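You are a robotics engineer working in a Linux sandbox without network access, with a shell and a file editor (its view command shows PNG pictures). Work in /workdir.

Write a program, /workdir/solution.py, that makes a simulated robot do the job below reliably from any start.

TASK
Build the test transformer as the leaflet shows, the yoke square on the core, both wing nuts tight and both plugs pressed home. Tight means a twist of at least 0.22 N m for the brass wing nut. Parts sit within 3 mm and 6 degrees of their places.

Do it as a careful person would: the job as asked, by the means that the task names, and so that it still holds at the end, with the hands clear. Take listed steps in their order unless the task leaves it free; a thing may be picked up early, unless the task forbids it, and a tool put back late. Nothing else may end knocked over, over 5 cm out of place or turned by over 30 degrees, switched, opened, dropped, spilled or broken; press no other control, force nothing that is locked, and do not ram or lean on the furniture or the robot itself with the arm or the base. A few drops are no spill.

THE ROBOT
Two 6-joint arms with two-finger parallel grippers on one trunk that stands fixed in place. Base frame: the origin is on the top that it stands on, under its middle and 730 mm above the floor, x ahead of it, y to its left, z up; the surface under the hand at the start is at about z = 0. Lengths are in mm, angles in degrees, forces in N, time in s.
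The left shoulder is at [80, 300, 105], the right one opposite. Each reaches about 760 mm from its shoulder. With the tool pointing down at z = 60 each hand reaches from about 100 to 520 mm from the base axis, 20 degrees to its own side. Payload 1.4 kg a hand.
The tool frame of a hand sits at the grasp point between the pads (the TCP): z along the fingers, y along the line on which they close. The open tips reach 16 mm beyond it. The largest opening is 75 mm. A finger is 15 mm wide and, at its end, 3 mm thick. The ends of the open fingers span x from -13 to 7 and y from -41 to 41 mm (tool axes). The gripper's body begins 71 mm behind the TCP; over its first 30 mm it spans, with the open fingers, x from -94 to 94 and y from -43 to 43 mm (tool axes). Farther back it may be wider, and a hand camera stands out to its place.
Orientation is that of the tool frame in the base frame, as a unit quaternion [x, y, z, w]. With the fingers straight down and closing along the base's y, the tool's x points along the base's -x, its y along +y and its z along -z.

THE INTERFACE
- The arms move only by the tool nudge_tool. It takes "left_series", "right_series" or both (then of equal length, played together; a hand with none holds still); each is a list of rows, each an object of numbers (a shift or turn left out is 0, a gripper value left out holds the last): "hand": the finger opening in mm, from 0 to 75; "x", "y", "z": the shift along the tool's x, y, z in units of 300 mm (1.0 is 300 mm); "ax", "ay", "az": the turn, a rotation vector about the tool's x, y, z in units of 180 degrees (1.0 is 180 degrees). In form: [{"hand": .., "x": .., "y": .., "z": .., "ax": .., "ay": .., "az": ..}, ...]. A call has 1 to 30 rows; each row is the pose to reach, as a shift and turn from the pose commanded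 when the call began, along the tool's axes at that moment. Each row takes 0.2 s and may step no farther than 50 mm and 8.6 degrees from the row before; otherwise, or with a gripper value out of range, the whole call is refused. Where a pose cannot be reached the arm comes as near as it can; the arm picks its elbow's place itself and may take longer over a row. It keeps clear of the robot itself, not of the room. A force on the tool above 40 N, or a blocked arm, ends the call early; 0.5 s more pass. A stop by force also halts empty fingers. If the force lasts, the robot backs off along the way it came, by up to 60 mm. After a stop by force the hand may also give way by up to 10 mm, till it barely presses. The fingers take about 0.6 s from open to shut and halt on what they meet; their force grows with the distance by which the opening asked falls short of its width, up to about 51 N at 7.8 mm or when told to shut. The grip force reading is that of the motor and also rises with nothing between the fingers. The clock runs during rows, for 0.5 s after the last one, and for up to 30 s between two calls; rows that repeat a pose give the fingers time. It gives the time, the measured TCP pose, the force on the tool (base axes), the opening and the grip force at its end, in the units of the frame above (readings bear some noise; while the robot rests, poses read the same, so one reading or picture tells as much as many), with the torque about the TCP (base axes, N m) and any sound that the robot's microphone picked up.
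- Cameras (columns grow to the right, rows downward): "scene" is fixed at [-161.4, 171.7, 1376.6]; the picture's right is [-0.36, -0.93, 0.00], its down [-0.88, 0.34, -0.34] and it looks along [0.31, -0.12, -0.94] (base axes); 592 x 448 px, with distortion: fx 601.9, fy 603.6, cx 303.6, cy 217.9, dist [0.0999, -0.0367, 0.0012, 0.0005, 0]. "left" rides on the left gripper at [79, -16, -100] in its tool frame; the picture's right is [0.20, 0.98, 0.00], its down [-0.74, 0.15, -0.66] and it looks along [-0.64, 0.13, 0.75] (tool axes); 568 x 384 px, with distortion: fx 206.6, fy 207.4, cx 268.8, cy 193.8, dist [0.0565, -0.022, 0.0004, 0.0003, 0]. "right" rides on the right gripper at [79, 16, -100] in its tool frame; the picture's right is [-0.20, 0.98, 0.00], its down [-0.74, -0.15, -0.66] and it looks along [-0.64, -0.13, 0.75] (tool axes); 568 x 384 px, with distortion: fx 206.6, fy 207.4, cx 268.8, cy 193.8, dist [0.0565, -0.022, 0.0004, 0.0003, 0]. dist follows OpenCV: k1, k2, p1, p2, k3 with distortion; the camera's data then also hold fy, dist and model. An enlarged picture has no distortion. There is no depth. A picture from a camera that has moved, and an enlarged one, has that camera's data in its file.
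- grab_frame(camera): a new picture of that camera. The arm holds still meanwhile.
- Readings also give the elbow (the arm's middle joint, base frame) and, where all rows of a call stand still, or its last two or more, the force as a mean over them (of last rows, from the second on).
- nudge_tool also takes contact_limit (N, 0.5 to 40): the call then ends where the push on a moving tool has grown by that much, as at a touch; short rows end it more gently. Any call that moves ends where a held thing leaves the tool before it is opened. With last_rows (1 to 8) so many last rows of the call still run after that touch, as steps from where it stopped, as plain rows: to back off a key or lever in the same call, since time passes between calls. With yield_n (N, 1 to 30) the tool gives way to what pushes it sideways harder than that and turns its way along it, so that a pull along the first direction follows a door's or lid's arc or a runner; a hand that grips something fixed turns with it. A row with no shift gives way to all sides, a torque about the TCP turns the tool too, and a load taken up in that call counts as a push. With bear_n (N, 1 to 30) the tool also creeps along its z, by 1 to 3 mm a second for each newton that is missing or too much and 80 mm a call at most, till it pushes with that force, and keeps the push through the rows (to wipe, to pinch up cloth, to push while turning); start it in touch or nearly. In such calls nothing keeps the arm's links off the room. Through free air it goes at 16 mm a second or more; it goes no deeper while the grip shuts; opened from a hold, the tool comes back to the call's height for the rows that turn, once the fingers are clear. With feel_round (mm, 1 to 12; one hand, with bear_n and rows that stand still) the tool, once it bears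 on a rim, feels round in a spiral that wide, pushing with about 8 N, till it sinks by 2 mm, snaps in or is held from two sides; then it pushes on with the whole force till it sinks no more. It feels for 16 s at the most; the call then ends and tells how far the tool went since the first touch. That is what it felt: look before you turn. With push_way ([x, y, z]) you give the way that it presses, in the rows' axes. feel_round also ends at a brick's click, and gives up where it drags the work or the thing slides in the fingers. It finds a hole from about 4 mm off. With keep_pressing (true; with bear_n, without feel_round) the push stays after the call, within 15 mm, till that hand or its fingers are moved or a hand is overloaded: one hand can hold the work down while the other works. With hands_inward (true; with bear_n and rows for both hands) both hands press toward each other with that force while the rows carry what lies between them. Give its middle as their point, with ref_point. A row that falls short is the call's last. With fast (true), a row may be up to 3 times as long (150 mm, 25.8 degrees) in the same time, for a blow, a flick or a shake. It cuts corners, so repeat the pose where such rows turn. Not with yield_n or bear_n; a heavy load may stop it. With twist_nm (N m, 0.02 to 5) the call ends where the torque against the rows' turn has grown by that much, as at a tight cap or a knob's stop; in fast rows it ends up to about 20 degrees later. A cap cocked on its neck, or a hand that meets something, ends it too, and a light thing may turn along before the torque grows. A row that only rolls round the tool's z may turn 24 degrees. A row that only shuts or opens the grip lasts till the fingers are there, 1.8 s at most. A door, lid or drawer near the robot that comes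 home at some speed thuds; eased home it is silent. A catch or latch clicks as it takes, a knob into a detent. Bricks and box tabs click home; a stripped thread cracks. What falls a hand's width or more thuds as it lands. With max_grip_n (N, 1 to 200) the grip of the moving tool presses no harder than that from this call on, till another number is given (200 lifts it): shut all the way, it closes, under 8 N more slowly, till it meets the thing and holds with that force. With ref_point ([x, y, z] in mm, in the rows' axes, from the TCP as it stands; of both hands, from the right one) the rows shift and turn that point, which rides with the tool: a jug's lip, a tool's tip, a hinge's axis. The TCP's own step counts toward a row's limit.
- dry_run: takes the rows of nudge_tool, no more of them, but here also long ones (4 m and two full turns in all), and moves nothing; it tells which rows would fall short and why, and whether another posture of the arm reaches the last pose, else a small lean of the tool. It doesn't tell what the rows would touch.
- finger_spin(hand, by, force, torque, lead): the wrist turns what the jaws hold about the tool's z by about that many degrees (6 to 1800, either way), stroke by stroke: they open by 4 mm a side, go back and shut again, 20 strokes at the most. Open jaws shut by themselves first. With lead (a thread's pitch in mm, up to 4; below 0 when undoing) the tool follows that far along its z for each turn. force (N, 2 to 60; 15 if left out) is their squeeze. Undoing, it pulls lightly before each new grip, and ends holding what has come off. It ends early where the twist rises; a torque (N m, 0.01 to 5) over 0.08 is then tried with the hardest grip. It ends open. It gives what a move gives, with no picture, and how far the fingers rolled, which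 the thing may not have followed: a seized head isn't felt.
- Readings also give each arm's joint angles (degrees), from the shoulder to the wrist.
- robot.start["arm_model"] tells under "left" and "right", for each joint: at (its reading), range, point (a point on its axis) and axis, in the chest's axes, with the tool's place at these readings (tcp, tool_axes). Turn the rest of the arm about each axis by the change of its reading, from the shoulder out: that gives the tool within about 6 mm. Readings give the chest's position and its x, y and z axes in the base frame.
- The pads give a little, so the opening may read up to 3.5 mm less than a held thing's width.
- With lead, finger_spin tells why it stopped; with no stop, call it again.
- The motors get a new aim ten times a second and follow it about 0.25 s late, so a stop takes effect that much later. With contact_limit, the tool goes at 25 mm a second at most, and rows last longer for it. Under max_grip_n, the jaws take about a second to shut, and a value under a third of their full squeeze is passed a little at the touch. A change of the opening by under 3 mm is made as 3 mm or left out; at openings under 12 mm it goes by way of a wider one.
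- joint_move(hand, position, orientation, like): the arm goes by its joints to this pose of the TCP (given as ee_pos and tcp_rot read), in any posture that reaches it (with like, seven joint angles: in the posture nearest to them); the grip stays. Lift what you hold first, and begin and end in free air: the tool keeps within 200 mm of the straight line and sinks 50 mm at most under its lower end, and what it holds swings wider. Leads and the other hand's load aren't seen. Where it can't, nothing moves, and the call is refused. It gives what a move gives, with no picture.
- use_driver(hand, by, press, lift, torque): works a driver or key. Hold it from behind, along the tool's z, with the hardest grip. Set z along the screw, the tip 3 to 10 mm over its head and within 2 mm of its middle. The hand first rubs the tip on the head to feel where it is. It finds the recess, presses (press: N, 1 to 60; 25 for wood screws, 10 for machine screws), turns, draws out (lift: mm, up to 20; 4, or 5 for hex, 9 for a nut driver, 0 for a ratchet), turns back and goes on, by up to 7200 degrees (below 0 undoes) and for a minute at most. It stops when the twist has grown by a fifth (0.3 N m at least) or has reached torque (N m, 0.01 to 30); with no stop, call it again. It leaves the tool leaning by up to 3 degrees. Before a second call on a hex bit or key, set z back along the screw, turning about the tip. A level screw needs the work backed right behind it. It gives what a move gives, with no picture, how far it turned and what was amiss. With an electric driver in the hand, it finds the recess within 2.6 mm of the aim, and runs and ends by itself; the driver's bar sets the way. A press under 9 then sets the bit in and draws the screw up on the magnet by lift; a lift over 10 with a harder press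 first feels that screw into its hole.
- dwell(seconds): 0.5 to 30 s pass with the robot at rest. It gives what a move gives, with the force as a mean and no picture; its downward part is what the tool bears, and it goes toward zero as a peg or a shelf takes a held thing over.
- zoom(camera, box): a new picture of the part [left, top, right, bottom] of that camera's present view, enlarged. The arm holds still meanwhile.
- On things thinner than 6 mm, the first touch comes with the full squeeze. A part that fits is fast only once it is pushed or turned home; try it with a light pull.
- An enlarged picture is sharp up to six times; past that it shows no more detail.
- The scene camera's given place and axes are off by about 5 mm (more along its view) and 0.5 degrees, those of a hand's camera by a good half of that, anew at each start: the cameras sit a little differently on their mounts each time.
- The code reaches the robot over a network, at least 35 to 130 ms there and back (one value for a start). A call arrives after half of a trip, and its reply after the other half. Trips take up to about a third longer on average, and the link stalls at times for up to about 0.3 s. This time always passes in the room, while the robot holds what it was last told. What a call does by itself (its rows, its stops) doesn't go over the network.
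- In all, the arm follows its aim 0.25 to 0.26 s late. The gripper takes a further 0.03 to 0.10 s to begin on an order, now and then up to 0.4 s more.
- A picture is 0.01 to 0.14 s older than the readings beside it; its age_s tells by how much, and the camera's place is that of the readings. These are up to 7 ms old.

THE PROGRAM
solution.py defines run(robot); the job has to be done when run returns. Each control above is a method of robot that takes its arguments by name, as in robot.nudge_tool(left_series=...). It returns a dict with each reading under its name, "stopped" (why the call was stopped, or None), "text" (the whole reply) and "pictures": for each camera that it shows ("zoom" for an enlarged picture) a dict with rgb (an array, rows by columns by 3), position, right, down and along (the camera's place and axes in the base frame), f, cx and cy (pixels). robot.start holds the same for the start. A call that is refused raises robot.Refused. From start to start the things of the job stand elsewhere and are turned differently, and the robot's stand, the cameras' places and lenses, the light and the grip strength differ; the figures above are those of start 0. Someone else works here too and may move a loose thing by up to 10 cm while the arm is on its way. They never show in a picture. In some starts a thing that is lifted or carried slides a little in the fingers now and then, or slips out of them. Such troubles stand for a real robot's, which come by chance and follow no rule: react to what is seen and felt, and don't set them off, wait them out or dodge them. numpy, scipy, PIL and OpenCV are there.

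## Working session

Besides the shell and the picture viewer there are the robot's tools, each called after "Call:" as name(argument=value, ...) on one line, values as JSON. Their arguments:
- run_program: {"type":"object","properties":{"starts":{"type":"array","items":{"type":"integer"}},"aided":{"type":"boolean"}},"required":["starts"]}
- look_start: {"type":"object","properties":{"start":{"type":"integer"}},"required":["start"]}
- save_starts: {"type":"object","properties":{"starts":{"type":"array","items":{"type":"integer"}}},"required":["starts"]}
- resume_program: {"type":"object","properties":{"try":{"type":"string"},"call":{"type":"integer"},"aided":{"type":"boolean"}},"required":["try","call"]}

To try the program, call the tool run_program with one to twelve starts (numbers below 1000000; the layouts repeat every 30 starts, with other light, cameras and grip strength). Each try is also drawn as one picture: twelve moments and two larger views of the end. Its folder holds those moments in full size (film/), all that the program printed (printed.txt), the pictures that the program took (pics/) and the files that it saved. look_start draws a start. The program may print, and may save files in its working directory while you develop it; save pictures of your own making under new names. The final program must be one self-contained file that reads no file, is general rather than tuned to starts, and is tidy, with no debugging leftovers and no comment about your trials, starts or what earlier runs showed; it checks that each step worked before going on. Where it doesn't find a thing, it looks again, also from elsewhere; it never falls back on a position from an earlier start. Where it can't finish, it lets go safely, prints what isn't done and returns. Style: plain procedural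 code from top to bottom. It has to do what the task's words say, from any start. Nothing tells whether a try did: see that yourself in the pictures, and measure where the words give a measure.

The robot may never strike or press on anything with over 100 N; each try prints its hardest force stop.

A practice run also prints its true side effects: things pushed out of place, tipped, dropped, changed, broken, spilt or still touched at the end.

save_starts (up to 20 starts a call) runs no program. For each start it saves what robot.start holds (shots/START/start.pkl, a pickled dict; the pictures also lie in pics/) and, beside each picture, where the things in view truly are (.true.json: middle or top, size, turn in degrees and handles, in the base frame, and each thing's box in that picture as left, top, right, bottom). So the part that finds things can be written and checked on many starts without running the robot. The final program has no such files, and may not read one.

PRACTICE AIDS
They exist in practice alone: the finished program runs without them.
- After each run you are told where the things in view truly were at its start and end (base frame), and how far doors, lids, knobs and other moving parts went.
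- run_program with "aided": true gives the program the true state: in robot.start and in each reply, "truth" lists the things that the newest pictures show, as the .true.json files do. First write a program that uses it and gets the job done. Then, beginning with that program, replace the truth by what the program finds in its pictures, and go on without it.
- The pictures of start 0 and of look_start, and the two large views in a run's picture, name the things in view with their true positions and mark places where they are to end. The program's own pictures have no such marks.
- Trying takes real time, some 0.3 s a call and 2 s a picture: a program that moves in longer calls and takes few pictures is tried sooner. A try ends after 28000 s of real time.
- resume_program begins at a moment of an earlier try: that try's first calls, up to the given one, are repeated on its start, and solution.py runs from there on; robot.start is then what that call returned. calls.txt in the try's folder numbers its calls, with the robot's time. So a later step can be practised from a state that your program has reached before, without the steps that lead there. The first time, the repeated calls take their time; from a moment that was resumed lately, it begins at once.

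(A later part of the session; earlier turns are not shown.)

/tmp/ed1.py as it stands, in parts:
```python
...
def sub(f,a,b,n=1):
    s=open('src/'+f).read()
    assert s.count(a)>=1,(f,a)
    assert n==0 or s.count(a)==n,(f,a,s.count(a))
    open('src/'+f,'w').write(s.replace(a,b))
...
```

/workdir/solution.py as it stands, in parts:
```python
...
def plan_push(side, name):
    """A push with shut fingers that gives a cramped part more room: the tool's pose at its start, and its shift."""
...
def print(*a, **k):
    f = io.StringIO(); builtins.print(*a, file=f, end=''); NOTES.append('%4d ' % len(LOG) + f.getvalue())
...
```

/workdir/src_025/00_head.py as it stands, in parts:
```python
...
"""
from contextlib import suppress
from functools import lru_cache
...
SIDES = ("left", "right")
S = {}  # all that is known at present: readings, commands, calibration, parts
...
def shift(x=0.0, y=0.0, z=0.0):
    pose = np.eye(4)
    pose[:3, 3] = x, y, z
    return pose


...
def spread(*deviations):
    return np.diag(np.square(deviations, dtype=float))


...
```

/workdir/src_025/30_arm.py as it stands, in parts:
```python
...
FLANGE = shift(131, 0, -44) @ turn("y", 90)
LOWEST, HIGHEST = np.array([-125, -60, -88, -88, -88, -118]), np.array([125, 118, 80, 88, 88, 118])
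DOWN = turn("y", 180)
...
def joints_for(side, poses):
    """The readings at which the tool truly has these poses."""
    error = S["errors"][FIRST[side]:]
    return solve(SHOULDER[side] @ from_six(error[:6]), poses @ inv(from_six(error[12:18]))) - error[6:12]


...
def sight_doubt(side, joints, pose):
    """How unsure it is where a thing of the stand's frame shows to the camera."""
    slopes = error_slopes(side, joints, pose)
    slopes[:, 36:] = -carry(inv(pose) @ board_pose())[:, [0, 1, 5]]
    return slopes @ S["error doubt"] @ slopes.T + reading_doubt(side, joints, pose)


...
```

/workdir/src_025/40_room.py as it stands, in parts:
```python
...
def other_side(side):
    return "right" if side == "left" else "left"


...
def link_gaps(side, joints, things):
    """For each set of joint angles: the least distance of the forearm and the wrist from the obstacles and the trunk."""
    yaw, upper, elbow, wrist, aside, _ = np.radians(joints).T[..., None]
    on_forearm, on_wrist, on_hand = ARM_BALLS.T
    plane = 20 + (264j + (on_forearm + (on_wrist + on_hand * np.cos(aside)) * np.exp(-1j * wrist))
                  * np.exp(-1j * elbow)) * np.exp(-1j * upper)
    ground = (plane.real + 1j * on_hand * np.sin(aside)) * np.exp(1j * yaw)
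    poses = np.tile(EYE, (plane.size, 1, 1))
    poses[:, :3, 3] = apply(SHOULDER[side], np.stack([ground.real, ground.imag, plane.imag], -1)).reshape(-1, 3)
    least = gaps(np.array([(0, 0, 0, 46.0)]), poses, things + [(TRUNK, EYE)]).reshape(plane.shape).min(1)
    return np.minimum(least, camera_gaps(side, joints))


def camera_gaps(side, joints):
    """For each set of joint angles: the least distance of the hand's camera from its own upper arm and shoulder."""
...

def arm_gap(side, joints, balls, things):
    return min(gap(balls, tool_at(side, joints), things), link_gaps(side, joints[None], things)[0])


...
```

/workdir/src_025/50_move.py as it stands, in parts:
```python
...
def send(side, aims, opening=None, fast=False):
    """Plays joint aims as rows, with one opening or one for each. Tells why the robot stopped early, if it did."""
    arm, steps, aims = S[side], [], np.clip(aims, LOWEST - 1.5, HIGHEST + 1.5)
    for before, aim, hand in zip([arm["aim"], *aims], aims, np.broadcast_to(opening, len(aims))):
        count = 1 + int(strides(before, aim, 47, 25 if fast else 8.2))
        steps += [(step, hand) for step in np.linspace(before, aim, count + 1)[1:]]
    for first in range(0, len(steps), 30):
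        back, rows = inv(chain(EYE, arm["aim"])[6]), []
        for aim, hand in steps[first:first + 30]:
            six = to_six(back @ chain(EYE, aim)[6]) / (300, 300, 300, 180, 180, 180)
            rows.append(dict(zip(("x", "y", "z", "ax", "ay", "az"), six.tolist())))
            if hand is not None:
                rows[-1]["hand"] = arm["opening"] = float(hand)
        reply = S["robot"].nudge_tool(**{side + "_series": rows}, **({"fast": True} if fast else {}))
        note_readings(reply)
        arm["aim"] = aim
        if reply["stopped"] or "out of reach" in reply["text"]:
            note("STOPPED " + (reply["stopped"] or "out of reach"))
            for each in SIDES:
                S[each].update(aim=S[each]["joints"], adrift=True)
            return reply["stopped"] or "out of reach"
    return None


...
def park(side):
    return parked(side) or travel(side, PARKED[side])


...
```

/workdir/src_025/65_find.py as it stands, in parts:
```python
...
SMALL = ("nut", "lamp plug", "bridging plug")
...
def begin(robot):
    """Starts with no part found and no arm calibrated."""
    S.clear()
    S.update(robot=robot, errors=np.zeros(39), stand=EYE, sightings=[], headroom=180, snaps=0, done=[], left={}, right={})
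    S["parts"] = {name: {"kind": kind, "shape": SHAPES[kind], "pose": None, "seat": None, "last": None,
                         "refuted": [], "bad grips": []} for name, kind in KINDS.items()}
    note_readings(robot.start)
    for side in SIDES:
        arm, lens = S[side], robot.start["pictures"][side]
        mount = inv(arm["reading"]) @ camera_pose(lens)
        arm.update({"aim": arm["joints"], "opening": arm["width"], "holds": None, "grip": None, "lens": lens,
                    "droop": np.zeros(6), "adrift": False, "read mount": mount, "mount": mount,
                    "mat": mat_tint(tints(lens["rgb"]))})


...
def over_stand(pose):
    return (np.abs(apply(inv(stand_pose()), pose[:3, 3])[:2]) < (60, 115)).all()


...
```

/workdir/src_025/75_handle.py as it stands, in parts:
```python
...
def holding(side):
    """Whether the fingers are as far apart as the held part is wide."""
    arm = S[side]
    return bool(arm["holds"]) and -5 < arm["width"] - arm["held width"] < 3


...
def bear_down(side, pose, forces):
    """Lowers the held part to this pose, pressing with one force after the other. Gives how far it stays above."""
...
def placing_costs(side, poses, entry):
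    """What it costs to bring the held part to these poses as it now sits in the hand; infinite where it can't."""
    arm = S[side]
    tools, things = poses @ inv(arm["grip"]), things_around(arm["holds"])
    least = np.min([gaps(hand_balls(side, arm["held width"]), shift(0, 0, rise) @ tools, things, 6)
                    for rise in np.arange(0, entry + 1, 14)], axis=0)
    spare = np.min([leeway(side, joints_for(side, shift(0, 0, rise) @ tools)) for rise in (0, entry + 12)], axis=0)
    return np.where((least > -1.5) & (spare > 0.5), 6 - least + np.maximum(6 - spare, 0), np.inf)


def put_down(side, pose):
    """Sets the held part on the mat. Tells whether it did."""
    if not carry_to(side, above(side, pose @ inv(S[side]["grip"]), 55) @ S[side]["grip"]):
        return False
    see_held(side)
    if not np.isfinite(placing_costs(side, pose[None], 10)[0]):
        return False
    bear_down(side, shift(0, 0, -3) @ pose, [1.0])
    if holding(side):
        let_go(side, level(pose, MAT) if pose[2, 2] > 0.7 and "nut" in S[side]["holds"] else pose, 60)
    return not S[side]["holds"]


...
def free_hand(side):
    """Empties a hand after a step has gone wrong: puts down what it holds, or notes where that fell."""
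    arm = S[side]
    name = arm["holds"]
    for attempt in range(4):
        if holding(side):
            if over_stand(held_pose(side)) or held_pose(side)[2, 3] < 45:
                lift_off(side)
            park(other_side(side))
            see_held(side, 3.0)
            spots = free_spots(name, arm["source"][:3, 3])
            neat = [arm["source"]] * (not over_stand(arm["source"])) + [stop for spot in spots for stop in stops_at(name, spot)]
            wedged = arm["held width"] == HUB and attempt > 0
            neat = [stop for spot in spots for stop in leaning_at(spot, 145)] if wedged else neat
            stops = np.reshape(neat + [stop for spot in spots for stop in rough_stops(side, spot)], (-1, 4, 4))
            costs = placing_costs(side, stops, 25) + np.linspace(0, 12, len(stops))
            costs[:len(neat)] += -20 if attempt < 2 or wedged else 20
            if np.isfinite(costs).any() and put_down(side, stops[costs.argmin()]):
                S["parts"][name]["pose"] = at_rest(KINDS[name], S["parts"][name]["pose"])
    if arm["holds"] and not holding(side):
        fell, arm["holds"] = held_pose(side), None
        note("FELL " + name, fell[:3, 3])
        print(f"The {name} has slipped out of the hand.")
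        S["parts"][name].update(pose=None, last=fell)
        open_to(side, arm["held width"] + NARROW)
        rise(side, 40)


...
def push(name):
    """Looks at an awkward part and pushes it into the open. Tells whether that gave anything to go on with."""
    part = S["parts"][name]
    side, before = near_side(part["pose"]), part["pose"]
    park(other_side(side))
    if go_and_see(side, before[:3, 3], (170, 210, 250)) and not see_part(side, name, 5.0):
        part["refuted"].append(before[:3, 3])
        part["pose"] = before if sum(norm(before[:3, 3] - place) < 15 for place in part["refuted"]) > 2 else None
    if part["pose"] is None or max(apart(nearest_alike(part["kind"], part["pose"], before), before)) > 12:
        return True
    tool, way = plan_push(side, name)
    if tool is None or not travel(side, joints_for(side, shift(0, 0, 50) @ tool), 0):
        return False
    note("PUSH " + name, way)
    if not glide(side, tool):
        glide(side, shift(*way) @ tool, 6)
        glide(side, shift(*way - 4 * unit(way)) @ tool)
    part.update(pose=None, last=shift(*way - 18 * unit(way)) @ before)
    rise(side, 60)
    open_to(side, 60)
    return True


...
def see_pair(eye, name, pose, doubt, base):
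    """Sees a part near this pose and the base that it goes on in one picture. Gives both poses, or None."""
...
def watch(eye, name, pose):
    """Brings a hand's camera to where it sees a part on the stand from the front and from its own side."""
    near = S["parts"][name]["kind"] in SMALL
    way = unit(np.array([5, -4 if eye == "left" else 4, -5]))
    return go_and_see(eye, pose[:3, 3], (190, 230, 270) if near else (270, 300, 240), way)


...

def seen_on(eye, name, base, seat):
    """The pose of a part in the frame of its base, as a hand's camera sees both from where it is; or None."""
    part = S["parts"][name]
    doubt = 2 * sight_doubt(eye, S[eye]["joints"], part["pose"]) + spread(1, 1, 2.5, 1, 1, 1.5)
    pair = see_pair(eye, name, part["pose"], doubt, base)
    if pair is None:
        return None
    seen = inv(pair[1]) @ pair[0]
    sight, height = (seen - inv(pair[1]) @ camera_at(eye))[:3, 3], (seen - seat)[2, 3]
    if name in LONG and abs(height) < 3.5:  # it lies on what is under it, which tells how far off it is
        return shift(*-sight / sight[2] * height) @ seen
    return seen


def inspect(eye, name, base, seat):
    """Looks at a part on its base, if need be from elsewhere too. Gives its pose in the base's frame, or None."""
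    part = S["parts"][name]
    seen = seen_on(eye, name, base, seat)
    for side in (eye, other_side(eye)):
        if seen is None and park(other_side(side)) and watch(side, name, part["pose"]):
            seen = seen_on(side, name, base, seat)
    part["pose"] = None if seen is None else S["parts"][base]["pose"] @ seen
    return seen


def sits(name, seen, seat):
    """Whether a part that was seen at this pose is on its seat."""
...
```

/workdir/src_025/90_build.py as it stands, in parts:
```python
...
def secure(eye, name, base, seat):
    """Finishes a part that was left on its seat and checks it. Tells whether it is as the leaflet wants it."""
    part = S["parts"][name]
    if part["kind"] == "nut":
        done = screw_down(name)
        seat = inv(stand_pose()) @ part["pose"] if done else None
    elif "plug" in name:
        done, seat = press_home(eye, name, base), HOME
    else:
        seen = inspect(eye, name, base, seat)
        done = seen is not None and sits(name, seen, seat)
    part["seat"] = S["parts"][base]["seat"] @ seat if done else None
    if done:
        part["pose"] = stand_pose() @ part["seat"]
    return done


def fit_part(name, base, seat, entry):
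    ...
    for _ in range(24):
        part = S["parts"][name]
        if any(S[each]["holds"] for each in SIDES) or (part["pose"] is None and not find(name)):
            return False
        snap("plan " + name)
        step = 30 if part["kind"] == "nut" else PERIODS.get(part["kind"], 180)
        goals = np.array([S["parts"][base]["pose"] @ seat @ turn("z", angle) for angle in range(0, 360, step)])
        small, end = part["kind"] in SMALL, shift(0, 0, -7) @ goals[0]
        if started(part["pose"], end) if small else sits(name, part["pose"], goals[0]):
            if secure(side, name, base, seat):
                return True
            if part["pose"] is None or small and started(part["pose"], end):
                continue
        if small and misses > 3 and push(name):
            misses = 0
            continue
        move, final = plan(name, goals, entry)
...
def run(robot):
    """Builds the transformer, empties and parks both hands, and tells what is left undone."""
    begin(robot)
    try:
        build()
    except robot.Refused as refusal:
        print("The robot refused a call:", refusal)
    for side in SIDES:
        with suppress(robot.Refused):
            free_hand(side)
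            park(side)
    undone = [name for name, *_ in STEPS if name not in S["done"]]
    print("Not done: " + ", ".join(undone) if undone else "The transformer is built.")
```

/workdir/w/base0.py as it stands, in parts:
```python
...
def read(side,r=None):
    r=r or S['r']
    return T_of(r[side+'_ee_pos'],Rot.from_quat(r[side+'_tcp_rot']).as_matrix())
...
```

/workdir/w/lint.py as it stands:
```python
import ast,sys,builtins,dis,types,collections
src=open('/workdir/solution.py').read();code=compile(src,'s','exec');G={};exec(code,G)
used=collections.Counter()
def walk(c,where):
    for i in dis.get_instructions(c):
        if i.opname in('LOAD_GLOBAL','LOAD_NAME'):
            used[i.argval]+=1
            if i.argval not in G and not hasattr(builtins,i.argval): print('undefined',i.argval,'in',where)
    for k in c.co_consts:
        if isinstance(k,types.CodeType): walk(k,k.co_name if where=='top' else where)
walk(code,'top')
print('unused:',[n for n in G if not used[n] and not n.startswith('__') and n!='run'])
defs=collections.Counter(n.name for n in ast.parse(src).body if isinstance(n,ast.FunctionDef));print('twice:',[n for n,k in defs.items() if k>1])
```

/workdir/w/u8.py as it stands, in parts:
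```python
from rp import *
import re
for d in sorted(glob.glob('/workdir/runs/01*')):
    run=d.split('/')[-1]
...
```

```bash
cd /workdir; grep -h "borne 1.0 \|borne 4.0 \[" runs/01[5-9]*/notes.txt runs/02*/notes.txt | grep "borne 1.0" | sed 's/.*\[//' | awk '{print int($3+0.5)}' | sort -n | uniq -c | tr '\n' ';'
python3 - <<'EOF'
exec(open('/tmp/ed1.py').read().split('# 1 match')[0])
# elbow off the straight
sub('30_arm.py','np.array([-125, -60, -88, -88, -88, -118]), np.array([125, 118, 80, 88, 88, 118])',
 'np.array([-125, -60, -62, -88, -88, -118]), np.array([125, 118, 80, 88, 88, 118])  # the elbow stays bent')
# postures that the robot refused
sub('00_head.py','from contextlib import suppress','import re\nfrom contextlib import suppress')
sub('65_find.py','"droop": np.zeros(6), "adrift": False,','"droop": np.zeros(6), "adrift": False, "barred": [],')
sub('40_room.py','''    return np.minimum(least, camera_gaps(side, joints))
''','''    return np.min([least, camera_gaps(side, joints), barred_gaps(side, joints)], axis=0)
''')
sub('40_room.py','''def arm_gap(''','''def barred_gaps(side, joints):
    """For each set of joint angles: about how many mm it is from those at which the robot found its own body in the way."""
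    degrees = [np.abs(joints - barred)[:, 1:].max(1) for barred in S[side]["barred"]]
    return 2 * np.min([np.full(len(joints), 90.0), *degrees], axis=0) - 20


def arm_gap(''')
sub('50_move.py','''        if reply["stopped"] or "out of reach" in reply["text"]:
''','''        for row in re.findall(r"row (\\d+): the arm would meet the robot's body", reply["text"]):
            arm["barred"].append(steps[first + int(row) - 1][0])
        if reply["stopped"] or "out of reach" in reply["text"]:
''')
sub('75_handle.py','''    return np.where((least > -1.5) & (spare > 0.5), 6''','''    allowed = barred_gaps(side, np.nan_to_num(joints_for(side, tools))) > 0
    return np.where((least > -1.5) & (spare > 0.5) & allowed, 6''')
sub('75_handle.py','''def put_down(side, pose):
    """Sets the held part on the mat. Tells whether it did."""''','''def put_down(side, pose, within=10):
    """Sets the held part on the mat, but keeps it if it stays more than so many mm short. Tells whether it let go."""''')
sub('75_handle.py','''    bear_down(side, shift(0, 0, -3) @ pose, [1.0])
    if holding(side):
''','''    if bear_down(side, shift(0, 0, -3) @ pose, [1.0]) < within and holding(side):
''')
sub('75_handle.py','put_down(side, stops[costs.argmin()]):','put_down(side, stops[costs.argmin()], 10 + 8 * attempt):')
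# second opinions on a seat
sub('75_handle.py','''def seen_on(eye, name, base, seat):
    """The pose of a part in the frame of its base, as a hand's camera sees both from where it is; or None."""
    part = S["parts"][name]
    doubt = 2 * sight_doubt(eye, S[eye]["joints"], part["pose"]) + spread(1, 1, 2.5, 1, 1, 1.5)
    pair = see_pair(eye, name, part["pose"], doubt, base)
''','''def seen_on(eye, name, base, seat, near):
    """How a part near this pose lies in the frame of its base, as a hand's camera sees both from where it is; or None."""
    doubt = 2 * sight_doubt(eye, S[eye]["joints"], near) + spread(1, 1, 2.5, 1, 1, 1.5)
    pair = see_pair(eye, name, near, doubt, base)
''')
sub('75_handle.py','seen = seen_on(eye, name, base, seat)','seen = seen_on(eye, name, base, seat, part["pose"])')
sub('75_handle.py','seen = seen_on(side, name, base, seat)','seen = seen_on(side, name, base, seat, part["pose"])')
s=open('src/75_handle.py').read().rstrip('\n')
s+='''


def lies_on(eye, name, base, seat):
    """Whether a large part is on its seat. If the first look says no, looks from both sides may overrule it."""
    seen, votes = inspect(eye, name, base, seat), []
    if seen is None or sits(name, seen, seat):
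        return seen is not None
    for side in SIDES:
        if all(votes) and park(other_side(side)) and watch(side, name, S["parts"][name]["pose"]):
            seen = seen_on(side, name, base, seat, S["parts"][base]["pose"] @ seat)
            votes += [] if seen is None else [sits(name, seen, seat)]
    return any(votes) and all(votes)


'''
open('src/75_handle.py','w').write(s)
sub('90_build.py','''        seen = inspect(eye, name, base, seat)
        done = seen is not None and sits(name, seen, seat)
''','''        done = lies_on(eye, name, base, seat)
''')
sub('90_build.py','''if small else sits(name, part["pose"], goals[0]):''','''if small else sits(name, part["pose"], goals[0]) or doubts and over_stand(part["pose"]):''')
sub('75_handle.py','''    tool, way = plan_push(side, name)
''','''    if part["kind"] not in SMALL and over_stand(before) and before[2, 3] > 50:  # it would take the stand along
        return False
    tool, way = plan_push(side, name)
''')
sub('90_build.py','''    except robot.Refused as refusal:
        print("The robot refused a call:", refusal)
    for side in SIDES:
        with suppress(robot.Refused):''','''    except (robot.Refused, ValueError) as trouble:
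        print("The work was broken off:", trouble)
    for side in SIDES:
        with suppress(robot.Refused, ValueError):''')
EOF
python3 w/final.py; python3 w/lint.py; awk 'length>130' solution.py | cut -c1-150; cat w/smoke.py | head -80
```

```text
      1 -1;     40 0;     37 1;     31 2;     44 3;     27 4;     11 5;unused: []
twice: []
# control flow, reach and clearance of the whole job with a perfect arm and perfect eyes
from t8 import *
import traceback
G=vars(dev);EV=[];TRUE={};NUT={}
def fplay(side,path,opening=None,loads=None,point=None,fast=False):
    arm=S[side]
    if leeway(side,np.array(path)).min()<-.5: EV.append('REACH@'+sys._getframe(1).f_code.co_name+'/'+sys._getframe(2).f_code.co_name);return 'out of reach'
    ops=np.broadcast_to(opening,len(path));who=sys._getframe(1).f_code.co_name
    for q,o in list(zip(path,ops)):
        if o is not None: fopen(side,o,0)
        if who in('travel',) or np.abs(q-arm['joints']).max()>.5:
            th=things_around(S.get('now'));oa=arm_obstacles(other_side(side));th=th[:1]+oa[:1]+oa[2:]+oa[1:2]+th[1:];nm=['room','forearm','hand','wrist']+[k for k,p in S['parts'].items() if p['pose'] is not None and k!=S.get('now')]
            b=hand_balls(side,round(arm['width']));T=tool_at(side,q)
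            o_=other_side(side);b2=hand_balls(o_,round(S[o_]['width']));d=(norm(apply(T,b[:,:3])[:,None]-apply(tool_at(o_),b2[:,:3]))-b[:,3:]-b2[:,3]).min()
            if d<10: EV.append('HANDS@%s %.0f'%(who,d))
            if gap(b,T,th[2:3])<0 and link_gaps(side,q[None],th[2:3])[0]>0: del th[2],nm[2]
            if arm_gap(side,q,b,th)<-1 and not(arm_gap(side,q,b,th[1:])>-1 and arm_gap(side,q,b,th)>-4.5 and who in('glide','bear_down')):
                g=[min(gap(b,T,[t]),link_gaps(side,q[None],[t])[0]) for t in th];e='HIT %s@%s'%(nm[int(np.argmin(g))] if min(g)<-1 else 'trunk',who)
                if not any(x.startswith(e) for x in EV[-3:]): EV.append(e+' %.0f'%min(g))
        arm['joints']=arm['aim']=q
    S['time']+=.5+.2*len(path);arm['twist']=.5;S['snaps']=S.get('snaps',0)+1
def fopen(side,o,rows=3):
    arm=S[side];arm['opening']=o;arm['width']=max(o,arm['held width']-.5) if arm['holds'] else (33 if o==0 and 'nut' in S.get('now','') and tool_at(side)[2,3]>150 else o)
def fpair(eye,name,pose,doubt,base):
    if 'plug' in name and not any(S[s]['holds'] for s in SIDES):
        NUT[name]=NUT.get(name,0)+1
        if NUT[name]>1: pose=S['parts'][base]['pose']@HOME
    return pose,shift(0,0,min(pose[2,3]-120,0)*(name=='yoke'))@S['parts'][base]['pose']
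def fnut(side,name,near,u=4):
    p=S['parts'][name];NUT[name]=NUT.get(name,0)+1;y=90*np.sign((inv(stand_pose())@near)[1,3])
    p['pose']=stand_pose()@shift(0,y,160-3*min(NUT[name]-1,2))@turn('z',70*NUT[name]);return p['pose']
def ffind(name):
    p=S['parts'][name];p['pose']=shift(*(p['last'][:3,3]-TRUE[name][:3,3])*(1,1,0)*.85)@TRUE[name];TRUE[name]=p['pose'];return True
def fnote(what,*a):
    if what.startswith('PLAN'): EV.append('%s%s %s'%(a[0][0],'' if a[1] else '~',a[2][5:].replace(' ','')))
    elif what[:4] in('WENT','PUSH','FELL'): EV.append(what)
_tr=G['travel'];_w=G['watch']
def ftravel(side,goal,opening=None):
    r=_tr(side,goal,opening)
    if not r: EV.append('NOWAY@'+sys._getframe(1).f_code.co_name)
    return r
def fwatch(*a):
    r=_w(*a)
    if not r: EV.append('NOWATCH')
    return r
G.update(play=fplay,open_to=fopen,see_pair=fpair,see_nut=fnut,find=ffind,note=fnote,print=lambda*a:0,snap=lambda*a:0,travel=ftravel,watch=fwatch,
  see_part=lambda*a:True,see_held=lambda*a:True,see_stand=lambda*a:None,follow_stand=lambda*a:None)
for n in map(int,sys.argv[1:]):
    world(n);S['errors'][[9,27]]=float(os.environ.get('E4',0));S['errors'][[11,29]]=float(os.environ.get('E6',0));S['headroom']=95;S['error doubt']=np.eye(39);NUT.clear();t0=time.time();line='';P=S['parts']
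    for k,nm in enumerate(LOOSE):
        if P[nm]['pose'] is None: P[nm]['pose']=stand_pose()@shift(-100,-200-12*k)@turn('z',n*40)@rests(P[nm]['kind'])[0][0]
    for st in STEPS:
        if st[0]=='left nut': del P['bar'];P['stand']['shape']=SHAPES['stand with bar']
        EV.clear();S['now']=st[0];swap_twins(st[0],True);TRUE.update({k:p['pose'] for k,p in P.items()})
        try: ok=fit_part(*st)
        except Exception: traceback.print_exc();ok=False
        if not ok or any(e[0].isupper() for e in EV) or len(EV)>2 or '-v' in os.environ.get('V',''): line+=' |%s: %s'%(st[0],', '.join(EV[:12]))
        if not ok: line+=' FAILED';break
    print(n,'%.0fs sim %.0f'%(time.time()-t0,S['time']),line,flush=True)
```

```bash
cd /workdir/w; sed -n 1,30p t8.py | cut -c1-220; (OMP_NUM_THREADS=1 timeout 100 python3 smoke.py 17 2>&1 | tail -5)
```

```text
import sys; sys.path.insert(0,'/workdir/w')
import dev
from dev import *
import types,time
KIND={'fibre spacer':'spacer','red coil':'red coil','blue coil':'blue coil','insulating plate':'plate','iron yoke':'yoke','clamp bar':'bar','brass wing nut':'nut','bridging plug':'bridging plug','lamp plug':'lamp plug'}
def world(n):
    begin(types.SimpleNamespace(start=start_of(n%30)));S['errors'][36:38]=offset(n)+(345,0);S['parts']['stand'].update(seat=EYE,pose=stand_pose());P=S['parts']
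    for s in SIDES: S[s]['joints']=S[s]['aim']=PARKED[s]
    P['holder']['pose']=shift(*(offset(n)+(370,-335)),10);P['plate rack']['pose']=shift(*(offset(n)+(280,335)),10);P['bar rack']['pose']=shift(*(offset(n)+(455,270)),10)
    for t in sorted(truth(n),key=lambda t:-t['centre'][1]):
        if t['name'] not in KIND: continue
        kind=KIND[t['name']];name=[k for k in KINDS if KINDS[k]==kind and P[k]['pose'] is None][0];sh=SHAPES[kind]
        R=turn('z',t['yaw']+90)@(turn('y',t['tilt'])@turn('z',19.5*(kind=='nut')*(-1)**(n%2)) if t['tilt']>45 else EYE)
        pose=shift(*t['centre'])@R@shift(*-sh['corners'].mean(0));r=at_rest(kind,pose);P[name]['pose']=pose if r is None else r
def tl(T): return '%+.0f/%.0f'%(np.degrees(np.arccos(-T[2,2]))*np.sign(-T[2,0]),bearing(-T[:2,0]))
if __name__=='__main__':
  for n in map(int,sys.argv[1:]):
    world(n);P=S['parts'];line='';t0=time.time()
    Q=lambda k:[turn('z',a) for a in range(0,360,k)]
    for name,seat,k,entry in[('left spacer',shift(0,42,54),90,66),('right spacer',shift(0,-42,54),90,66),('red coil',shift(0,42,62),360,58),('blue coil',shift(0,-42,62),360,58),('plate',shift(0,0,112),180,8),('yoke',shif
        goals=np.array([stand_pose()@seat@q for q in Q(k)]);line+=' | '+name.split()[-1 if 'first' in name or 'second' in name else 0][:3]
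        for it in range(4*(P[name]['pose'] is not None)):
            m,final=plan(name,goals,entry)
            if m is None: line+=' NONE';break
            side,g,w,goal=m;line+=' %s %s>%s'%(side[0],tl(P[name]['pose']@g),tl(goal@g));P[name]['pose']=goal
            if final: break
        P[name]['pose']=goals[0]
    print(n,'%.0fs'%(time.time()-t0),line,flush=True)
17 82s sim 435  |right nut: PUSH right nut, r~ 34>61, r 20>20
```

```bash
cd /workdir/w; export OMP_NUM_THREADS=1 OPENBLAS_NUM_THREADS=1; (V=-v python3 smoke.py $(seq 0 2 29) > s1.txt 2>&1 &  V=-v python3 smoke.py $(seq 1 2 29) > s2.txt 2>&1; wait); cat s1.txt s2.txt | sort -n | sed 's/|[a-z ]*: [lr] [0-9]*>[0-9]* //g' | cut -c1-260
```

```text
Still running in the background as job /tmp/bash_jobs.1000/731f1c0e3617 (pid 4518).
```

```bash
cd /workdir/w; ls /tmp/bash_jobs.1000/731f1c0e3617; cat s1.txt s2.txt | sort -n | sed 's/|[a-z ]*: [lr] [0-9]*>[0-9]* //g' | cut -c1-260
```

```text
pid
stderr
stdout
waiter
0 113s sim 404  |blue coil: r~ 0>0, r 35>35 |left nut: r~ 4>61, r 30>30 |bridging plug: r~ 0>0, r 30>60 |lamp plug: r~ 20>20, l 30>60
1 113s sim 423  |blue coil: r~ 0>0, r 35>35 |left nut: r~ 9>61, HIT room@glide -3, HIT right nut@glide -3, r 30>30 |right nut: r~ 14>60, r 20>20 |bridging plug: r~ 5>5, r 30>60 |lamp plug: r~ 1>5, l 30>60
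2 46s sim 382  |left nut: r~ 9>61, l 30>30 |right nut: r~ 29>61, r 20>20 |lamp plug: r~ 0>0, r 30>60
3 56s sim 385  |bridging plug: r~ 20>20, r~ 0>0, r 45>45 |lamp plug: r~ 0>0, r 40>50
4 80s sim 432  |blue coil: r~ 10>10, r 35>35 |left nut: r~ 9>61, r 30>30 |right nut: r~ 9>61, r 20>20 |lamp plug: PUSH lamp plug, PUSH lamp plug, r~ 30>30, l 35>55
5 44s sim 387  |left nut: r~ 4>61, r 25>25 |right nut: r~ 9>61, r 20>20 |lamp plug: r~ 15>15, l 25>65
6 122s sim 442  |red coil: l~ 5>5, r 35>35 |yoke: l 25>25, HIT hand@glide -5 |left nut: r~ 9>61, l 20>20 |right nut: r~ 24>60, r 20>20 |bridging plug: r~ 0>0, r 35>55 |lamp plug: r~ 10>10, l 25>65
7 125s sim 423  |red coil: l~ 0>0, l 35>35 |blue coil: r~ 0>0, r 35>35 |yoke: l 15>15, HIT hand@glide -2 |left nut: l~ 9>61, l 20>20 |right nut: r~ 9>61, r 20>20 |lamp plug: r~ 0>0, r 50>40
8 104s sim 419  |red coil: l~ 5>5, r 40>40 |blue coil: r~ 5>5, r 35>35 |left nut: r~ 9>61, r 30>30 |bridging plug: r~ 5>5, r 30>60 |lamp plug: r~ 0>0, l 30>60
9 61s sim 407  |blue coil: r~ 10>10, r 35>35 |right nut: r~ 24>60, r 20>20 |bridging plug: r~ 10>10, r 30>60 |lamp plug: r~ 0>0, l 30>60
10 47s sim 391  |left nut: r~ 9>61, l 20>20 |right nut: r~ 9>61, r 25>25 |bridging plug: r~ 15>15, r 25>65 |lamp plug: r 35>55
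11 127s sim 464  |red coil: l~ 5>5, l 40>40 |blue coil: r~ 5>5, r 35>35 |yoke: l 25>25, HIT hand@glide -6 |left nut: r~ 9>61, r 25>25 |right nut: PUSH right nut, PUSH right nut, r~ 9>61, r 20>20 |lamp plug: PUSH lamp plug, r~ 0>0, r 20>70
12 50s sim 388  |yoke: l 30>30, HIT hand@glide -4 |right nut: r~ 0>62, r 20>20 |bridging plug: r~ 20>20, l 25>65 |lamp plug: r~ 17>35, l 25>65
13 43s sim 390  |yoke: l 15>15, HIT hand@thread_on -2, HIT hand@glide -3 |left nut: r~ 4>61, r 25>25 |right nut: r~ 4>61, r 20>20 |bridging plug: r~ 0>0, r 50>40 |lamp plug: r 45>45
14 68s sim 383  |red coil: l~ 0>0, l 35>35 |left nut: r~ 4>61, HIT room@glide -3, l 20>20 |right nut: r~ 9>61, r 20>20 |lamp plug: r 30>60
15 80s sim 419  |red coil: l~ 0>0, l 40>40 |left nut: r~ 34>61, HIT holder@bear_down -2, l 20>20 |right nut: r~ 9>61, r 20>20 |bridging plug: r~ 10>10, l 40>50 |lamp plug: r~ 0>0, r 50>40
16 149s sim 459  |red coil: l~ 5>5, l 35>35 |blue coil: r~ 25>25, r~ 0>0, r 35>35 |left nut: r~ 9>61, l 20>20 |right nut: PUSH right nut, r~ 4>61, r 20>20 |lamp plug: PUSH lamp plug, l 35>55
17 78s sim 435  |red coil: l~ 5>5, r 40>40 |left nut: r~ 29>61, r 30>30 |right nut: PUSH right nut, r~ 34>61, r 20>20 |bridging plug: r~ 0>0, r 30>60 |lamp plug: r~ 0>0, l 30>60
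```

```bash
cd /workdir/w; cat s1.txt s2.txt | sort -n | tail -12 | sed 's/|[a-z ]*: [lr] [0-9]*>[0-9]* //g' | cut -c1-280; grep -c FAILED s1.txt s2.txt; cd ..; python3 w/final.py; python3 w/lint.py; cp solution.py final_028.py; rm -rf src_028; cp -r src src_028; diff final_025.py solution.py
```

```text
18 160s sim 478  |red coil: l~ 5>5, l 30>30 |blue coil: r~ 10>10, r 45>45 |left nut: l~ 39>62, r 25>25 |right nut: r~ 24>60, r 20>20 |bridging plug: PUSH bridging plug, r~ 5>5, r 45>45 |lamp plug: r~ 40>40, r 35>55
19 87s sim 407  |blue coil: r~ 5>5, r 40>40 |left nut: r~ 9>61, r 30>30 |right nut: r~ 24>60, r 20>20 |lamp plug: r~ 10>10, l 30>60
20 87s sim 420  |red coil: l~ 0>0, l 35>35 |left nut: l~ 19>60, l 20>20 |right nut: r~ 29>61, r 25>25 |bridging plug: r~ 0>0, r 25>65 |lamp plug: r~ 0>0, r 25>65
21 96s sim 415  |left spacer: l 20>20, HIT red coil@glide -1 |red coil: l~ 0>0, l 35>35 |left nut: r~ 5>63, r 25>25 |right nut: r~ 4>61, r 20>20 |bridging plug: PUSH bridging plug, r 35>55 |lamp plug: r~ 35>35, l 25>65
22 54s sim 405  |yoke: l 30>30, HIT hand@glide -4 |right nut: r~ 29>61, r 20>20 |bridging plug: PUSH bridging plug, r~ 0>0, l 25>65 |lamp plug: r~ 5>5, l 25>65
23 58s sim 403  |yoke: l 30>30, HIT hand@glide -4 |left nut: r~ 9>61, r 25>25 |right nut: r~ 4>61, r 20>20 |bridging plug: r~ 20>20, l 25>65 |lamp plug: r~ 45>45, l 25>65
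24 105s sim 389  |red coil: l~ 20>20, l 35>35 |blue coil: r~ 5>5, r 35>35 |left nut: l~ 9>61, l 20>20 |right nut: r~ 14>60, r 25>25 |lamp plug: r 35>55
25 50s sim 407  |left nut: r~ 9>61, r 25>25 |right nut: r~ 0>62, r 20>20 |bridging plug: r~ 5>5, r 35>55 |lamp plug: r~ 15>15, l 40>50
26 49s sim 414  |left nut: r~ 4>61, r 25>25 |right nut: r~ 14>60, r 25>25 |bridging plug: r~ 20>20, r 50>40 |lamp plug: r~ 10>10, r 35>55
27 178s sim 465  |red coil: l~ 5>5, l 40>40 |blue coil: r~ 0>0, r 40>40 |yoke: l 15>15, HIT hand@thread_on -9, HIT hand@glide -9 |left nut: r~ 34>61, HIT holder@bear_down -2, r 25>25 |right nut: r~ 29>61, HIT holder@bear_down -1, HIT room@glide -3, r 25>25 |bridging plug: r~ 5>5,
28 46s sim 387  |yoke: l 25>25, HIT hand@glide -5 |left nut: r~ 9>61, l 20>20 |bridging plug: r~ 5>5, r~ 10>10, r 45>45 |lamp plug: r 35>55
29 47s sim 403  |left nut: r~ 9>61, r 30>30 |right nut: r~ 4>61, r 20>20 |bridging plug: r~ 10>10, r 30>60 |lamp plug: r~ 0>0, l 30>60
s1.txt:0
s2.txt:0
unused: []
twice: []
6a7
> import re
574c575
< LOWEST, HIGHEST = np.array([-125, -60, -88, -88, -88, -118]), np.array([125, 118, 80, 88, 88, 118])
---
> LOWEST, HIGHEST = np.array([-125, -60, -62, -88, -88, -118]), np.array([125, 118, 80, 88, 88, 118])  # the elbow stays bent
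813c814
<     return np.minimum(least, camera_gaps(side, joints))
---
>     return np.min([least, camera_gaps(side, joints), barred_gaps(side, joints)], axis=0)
827a829,834
> def barred_gaps(side, joints):
>     """For each set of joint angles: about how many mm it is from those at which the robot found its own body in the way."""
>     degrees = [np.abs(joints - barred)[:, 1:].max(1) for barred in S[side]["barred"]]
>     return 2 * np.min([np.full(len(joints), 90.0), *degrees], axis=0) - 20
> 
> 
936a944,945
>         for row in re.findall(r"row (\d+): the arm would meet the robot's body", reply["text"]):
>             arm["barred"].append(steps[first + int(row) - 1][0])
1138c1147
<                     "droop": np.zeros(6), "adrift": False, "read mount": mount, "mount": mount,
---
>                     "droop": np.zeros(6), "adrift": False, "barred": [], "read mount": mount, "mount": mount,
1782c1791,1792
<     return np.where((least > -1.5) & (spare > 0.5), 6 - least + np.maximum(6 - spare, 0), np.inf)
---
>     allowed = barred_gaps(side, np.nan_to_num(joints_for(side, tools))) > 0
>     return np.where((least > -1.5) & (spare > 0.5) & allowed, 6 - least + np.maximum(6 - spare, 0), np.inf)
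1785,1786c1795,1796
< def put_down(side, pose):
<     """Sets the held part on the mat. Tells whether it did."""
---
> def put_down(side, pose, within=10):
>     """Sets the held part on the mat, but keeps it if it stays more than so many mm short. Tells whether it let go."""
1792,1793c1802
<     bear_down(side, shift(0, 0, -3) @ pose, [1.0])
<     if holding(side):
---
>     if bear_down(side, shift(0, 0, -3) @ pose, [1.0]) < within and holding(side):
1822c1831
<             if np.isfinite(costs).any() and put_down(side, stops[costs.argmin()]):
---
>             if np.isfinite(costs).any() and put_down(side, stops[costs.argmin()], 10 + 8 * attempt):
1875a1885,1886
>     if part["kind"] not in SMALL and over_stand(before) and before[2, 3] > 50:  # it would take the stand along
>         return False
2015,2019c2026,2029
< def seen_on(eye, name, base, seat):
<     """The pose of a part in the frame of its base, as a hand's camera sees both from where it is; or None."""
<     part = S["parts"][name]
<     doubt = 2 * sight_doubt(eye, S[eye]["joints"], part["pose"]) + spread(1, 1, 2.5, 1, 1, 1.5)
<     pair = see_pair(eye, name, part["pose"], doubt, base)
---
> def seen_on(eye, name, base, seat, near):
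>     """How a part near this pose lies in the frame of its base, as a hand's camera sees both from where it is; or None."""
>     doubt = 2 * sight_doubt(eye, S[eye]["joints"], near) + spread(1, 1, 2.5, 1, 1, 1.5)
>     pair = see_pair(eye, name, near, doubt, base)
2032c2042
<     seen = seen_on(eye, name, base, seat)
---
>     seen = seen_on(eye, name, base, seat, part["pose"])
2035c2045
<             seen = seen_on(side, name, base, seat)
---
>             seen = seen_on(side, name, base, seat, part["pose"])
2046a2057,2068
> def lies_on(eye, name, base, seat):
>     """Whether a large part is on its seat. If the first look says no, looks from both sides may overrule it."""
>     seen, votes = inspect(eye, name, base, seat), []
>     if seen is None or sits(name, seen, seat):
>         return seen is not None
>     for side in SIDES:
>         if all(votes) and park(other_side(side)) and watch(side, name, S["parts"][name]["pose"]):
>             seen = seen_on(side, name, base, seat, S["parts"][base]["pose"] @ seat)
>             votes += [] if seen is None else [sits(name, seen, seat)]
>     return any(votes) and all(votes)
> 
> 
2270,2271c2292
<         seen = inspect(eye, name, base, seat)
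<         done = seen is not None and sits(name, seen, seat)
---
>         done = lies_on(eye, name, base, seat)
2289c2310
<         if started(part["pose"], end) if small else sits(name, part["pose"], goals[0]):
---
>         if started(part["pose"], end) if small else sits(name, part["pose"], goals[0]) or doubts and over_stand(part["pose"]):
2345,2346c2366,2367
<     except robot.Refused as refusal:
<         print("The robot refused a call:", refusal)
---
>     except (robot.Refused, ValueError) as trouble:
>         print("The work was broken off:", trouble)
2348c2369
<         with suppress(robot.Refused):
---
>         with suppress(robot.Refused, ValueError):
```

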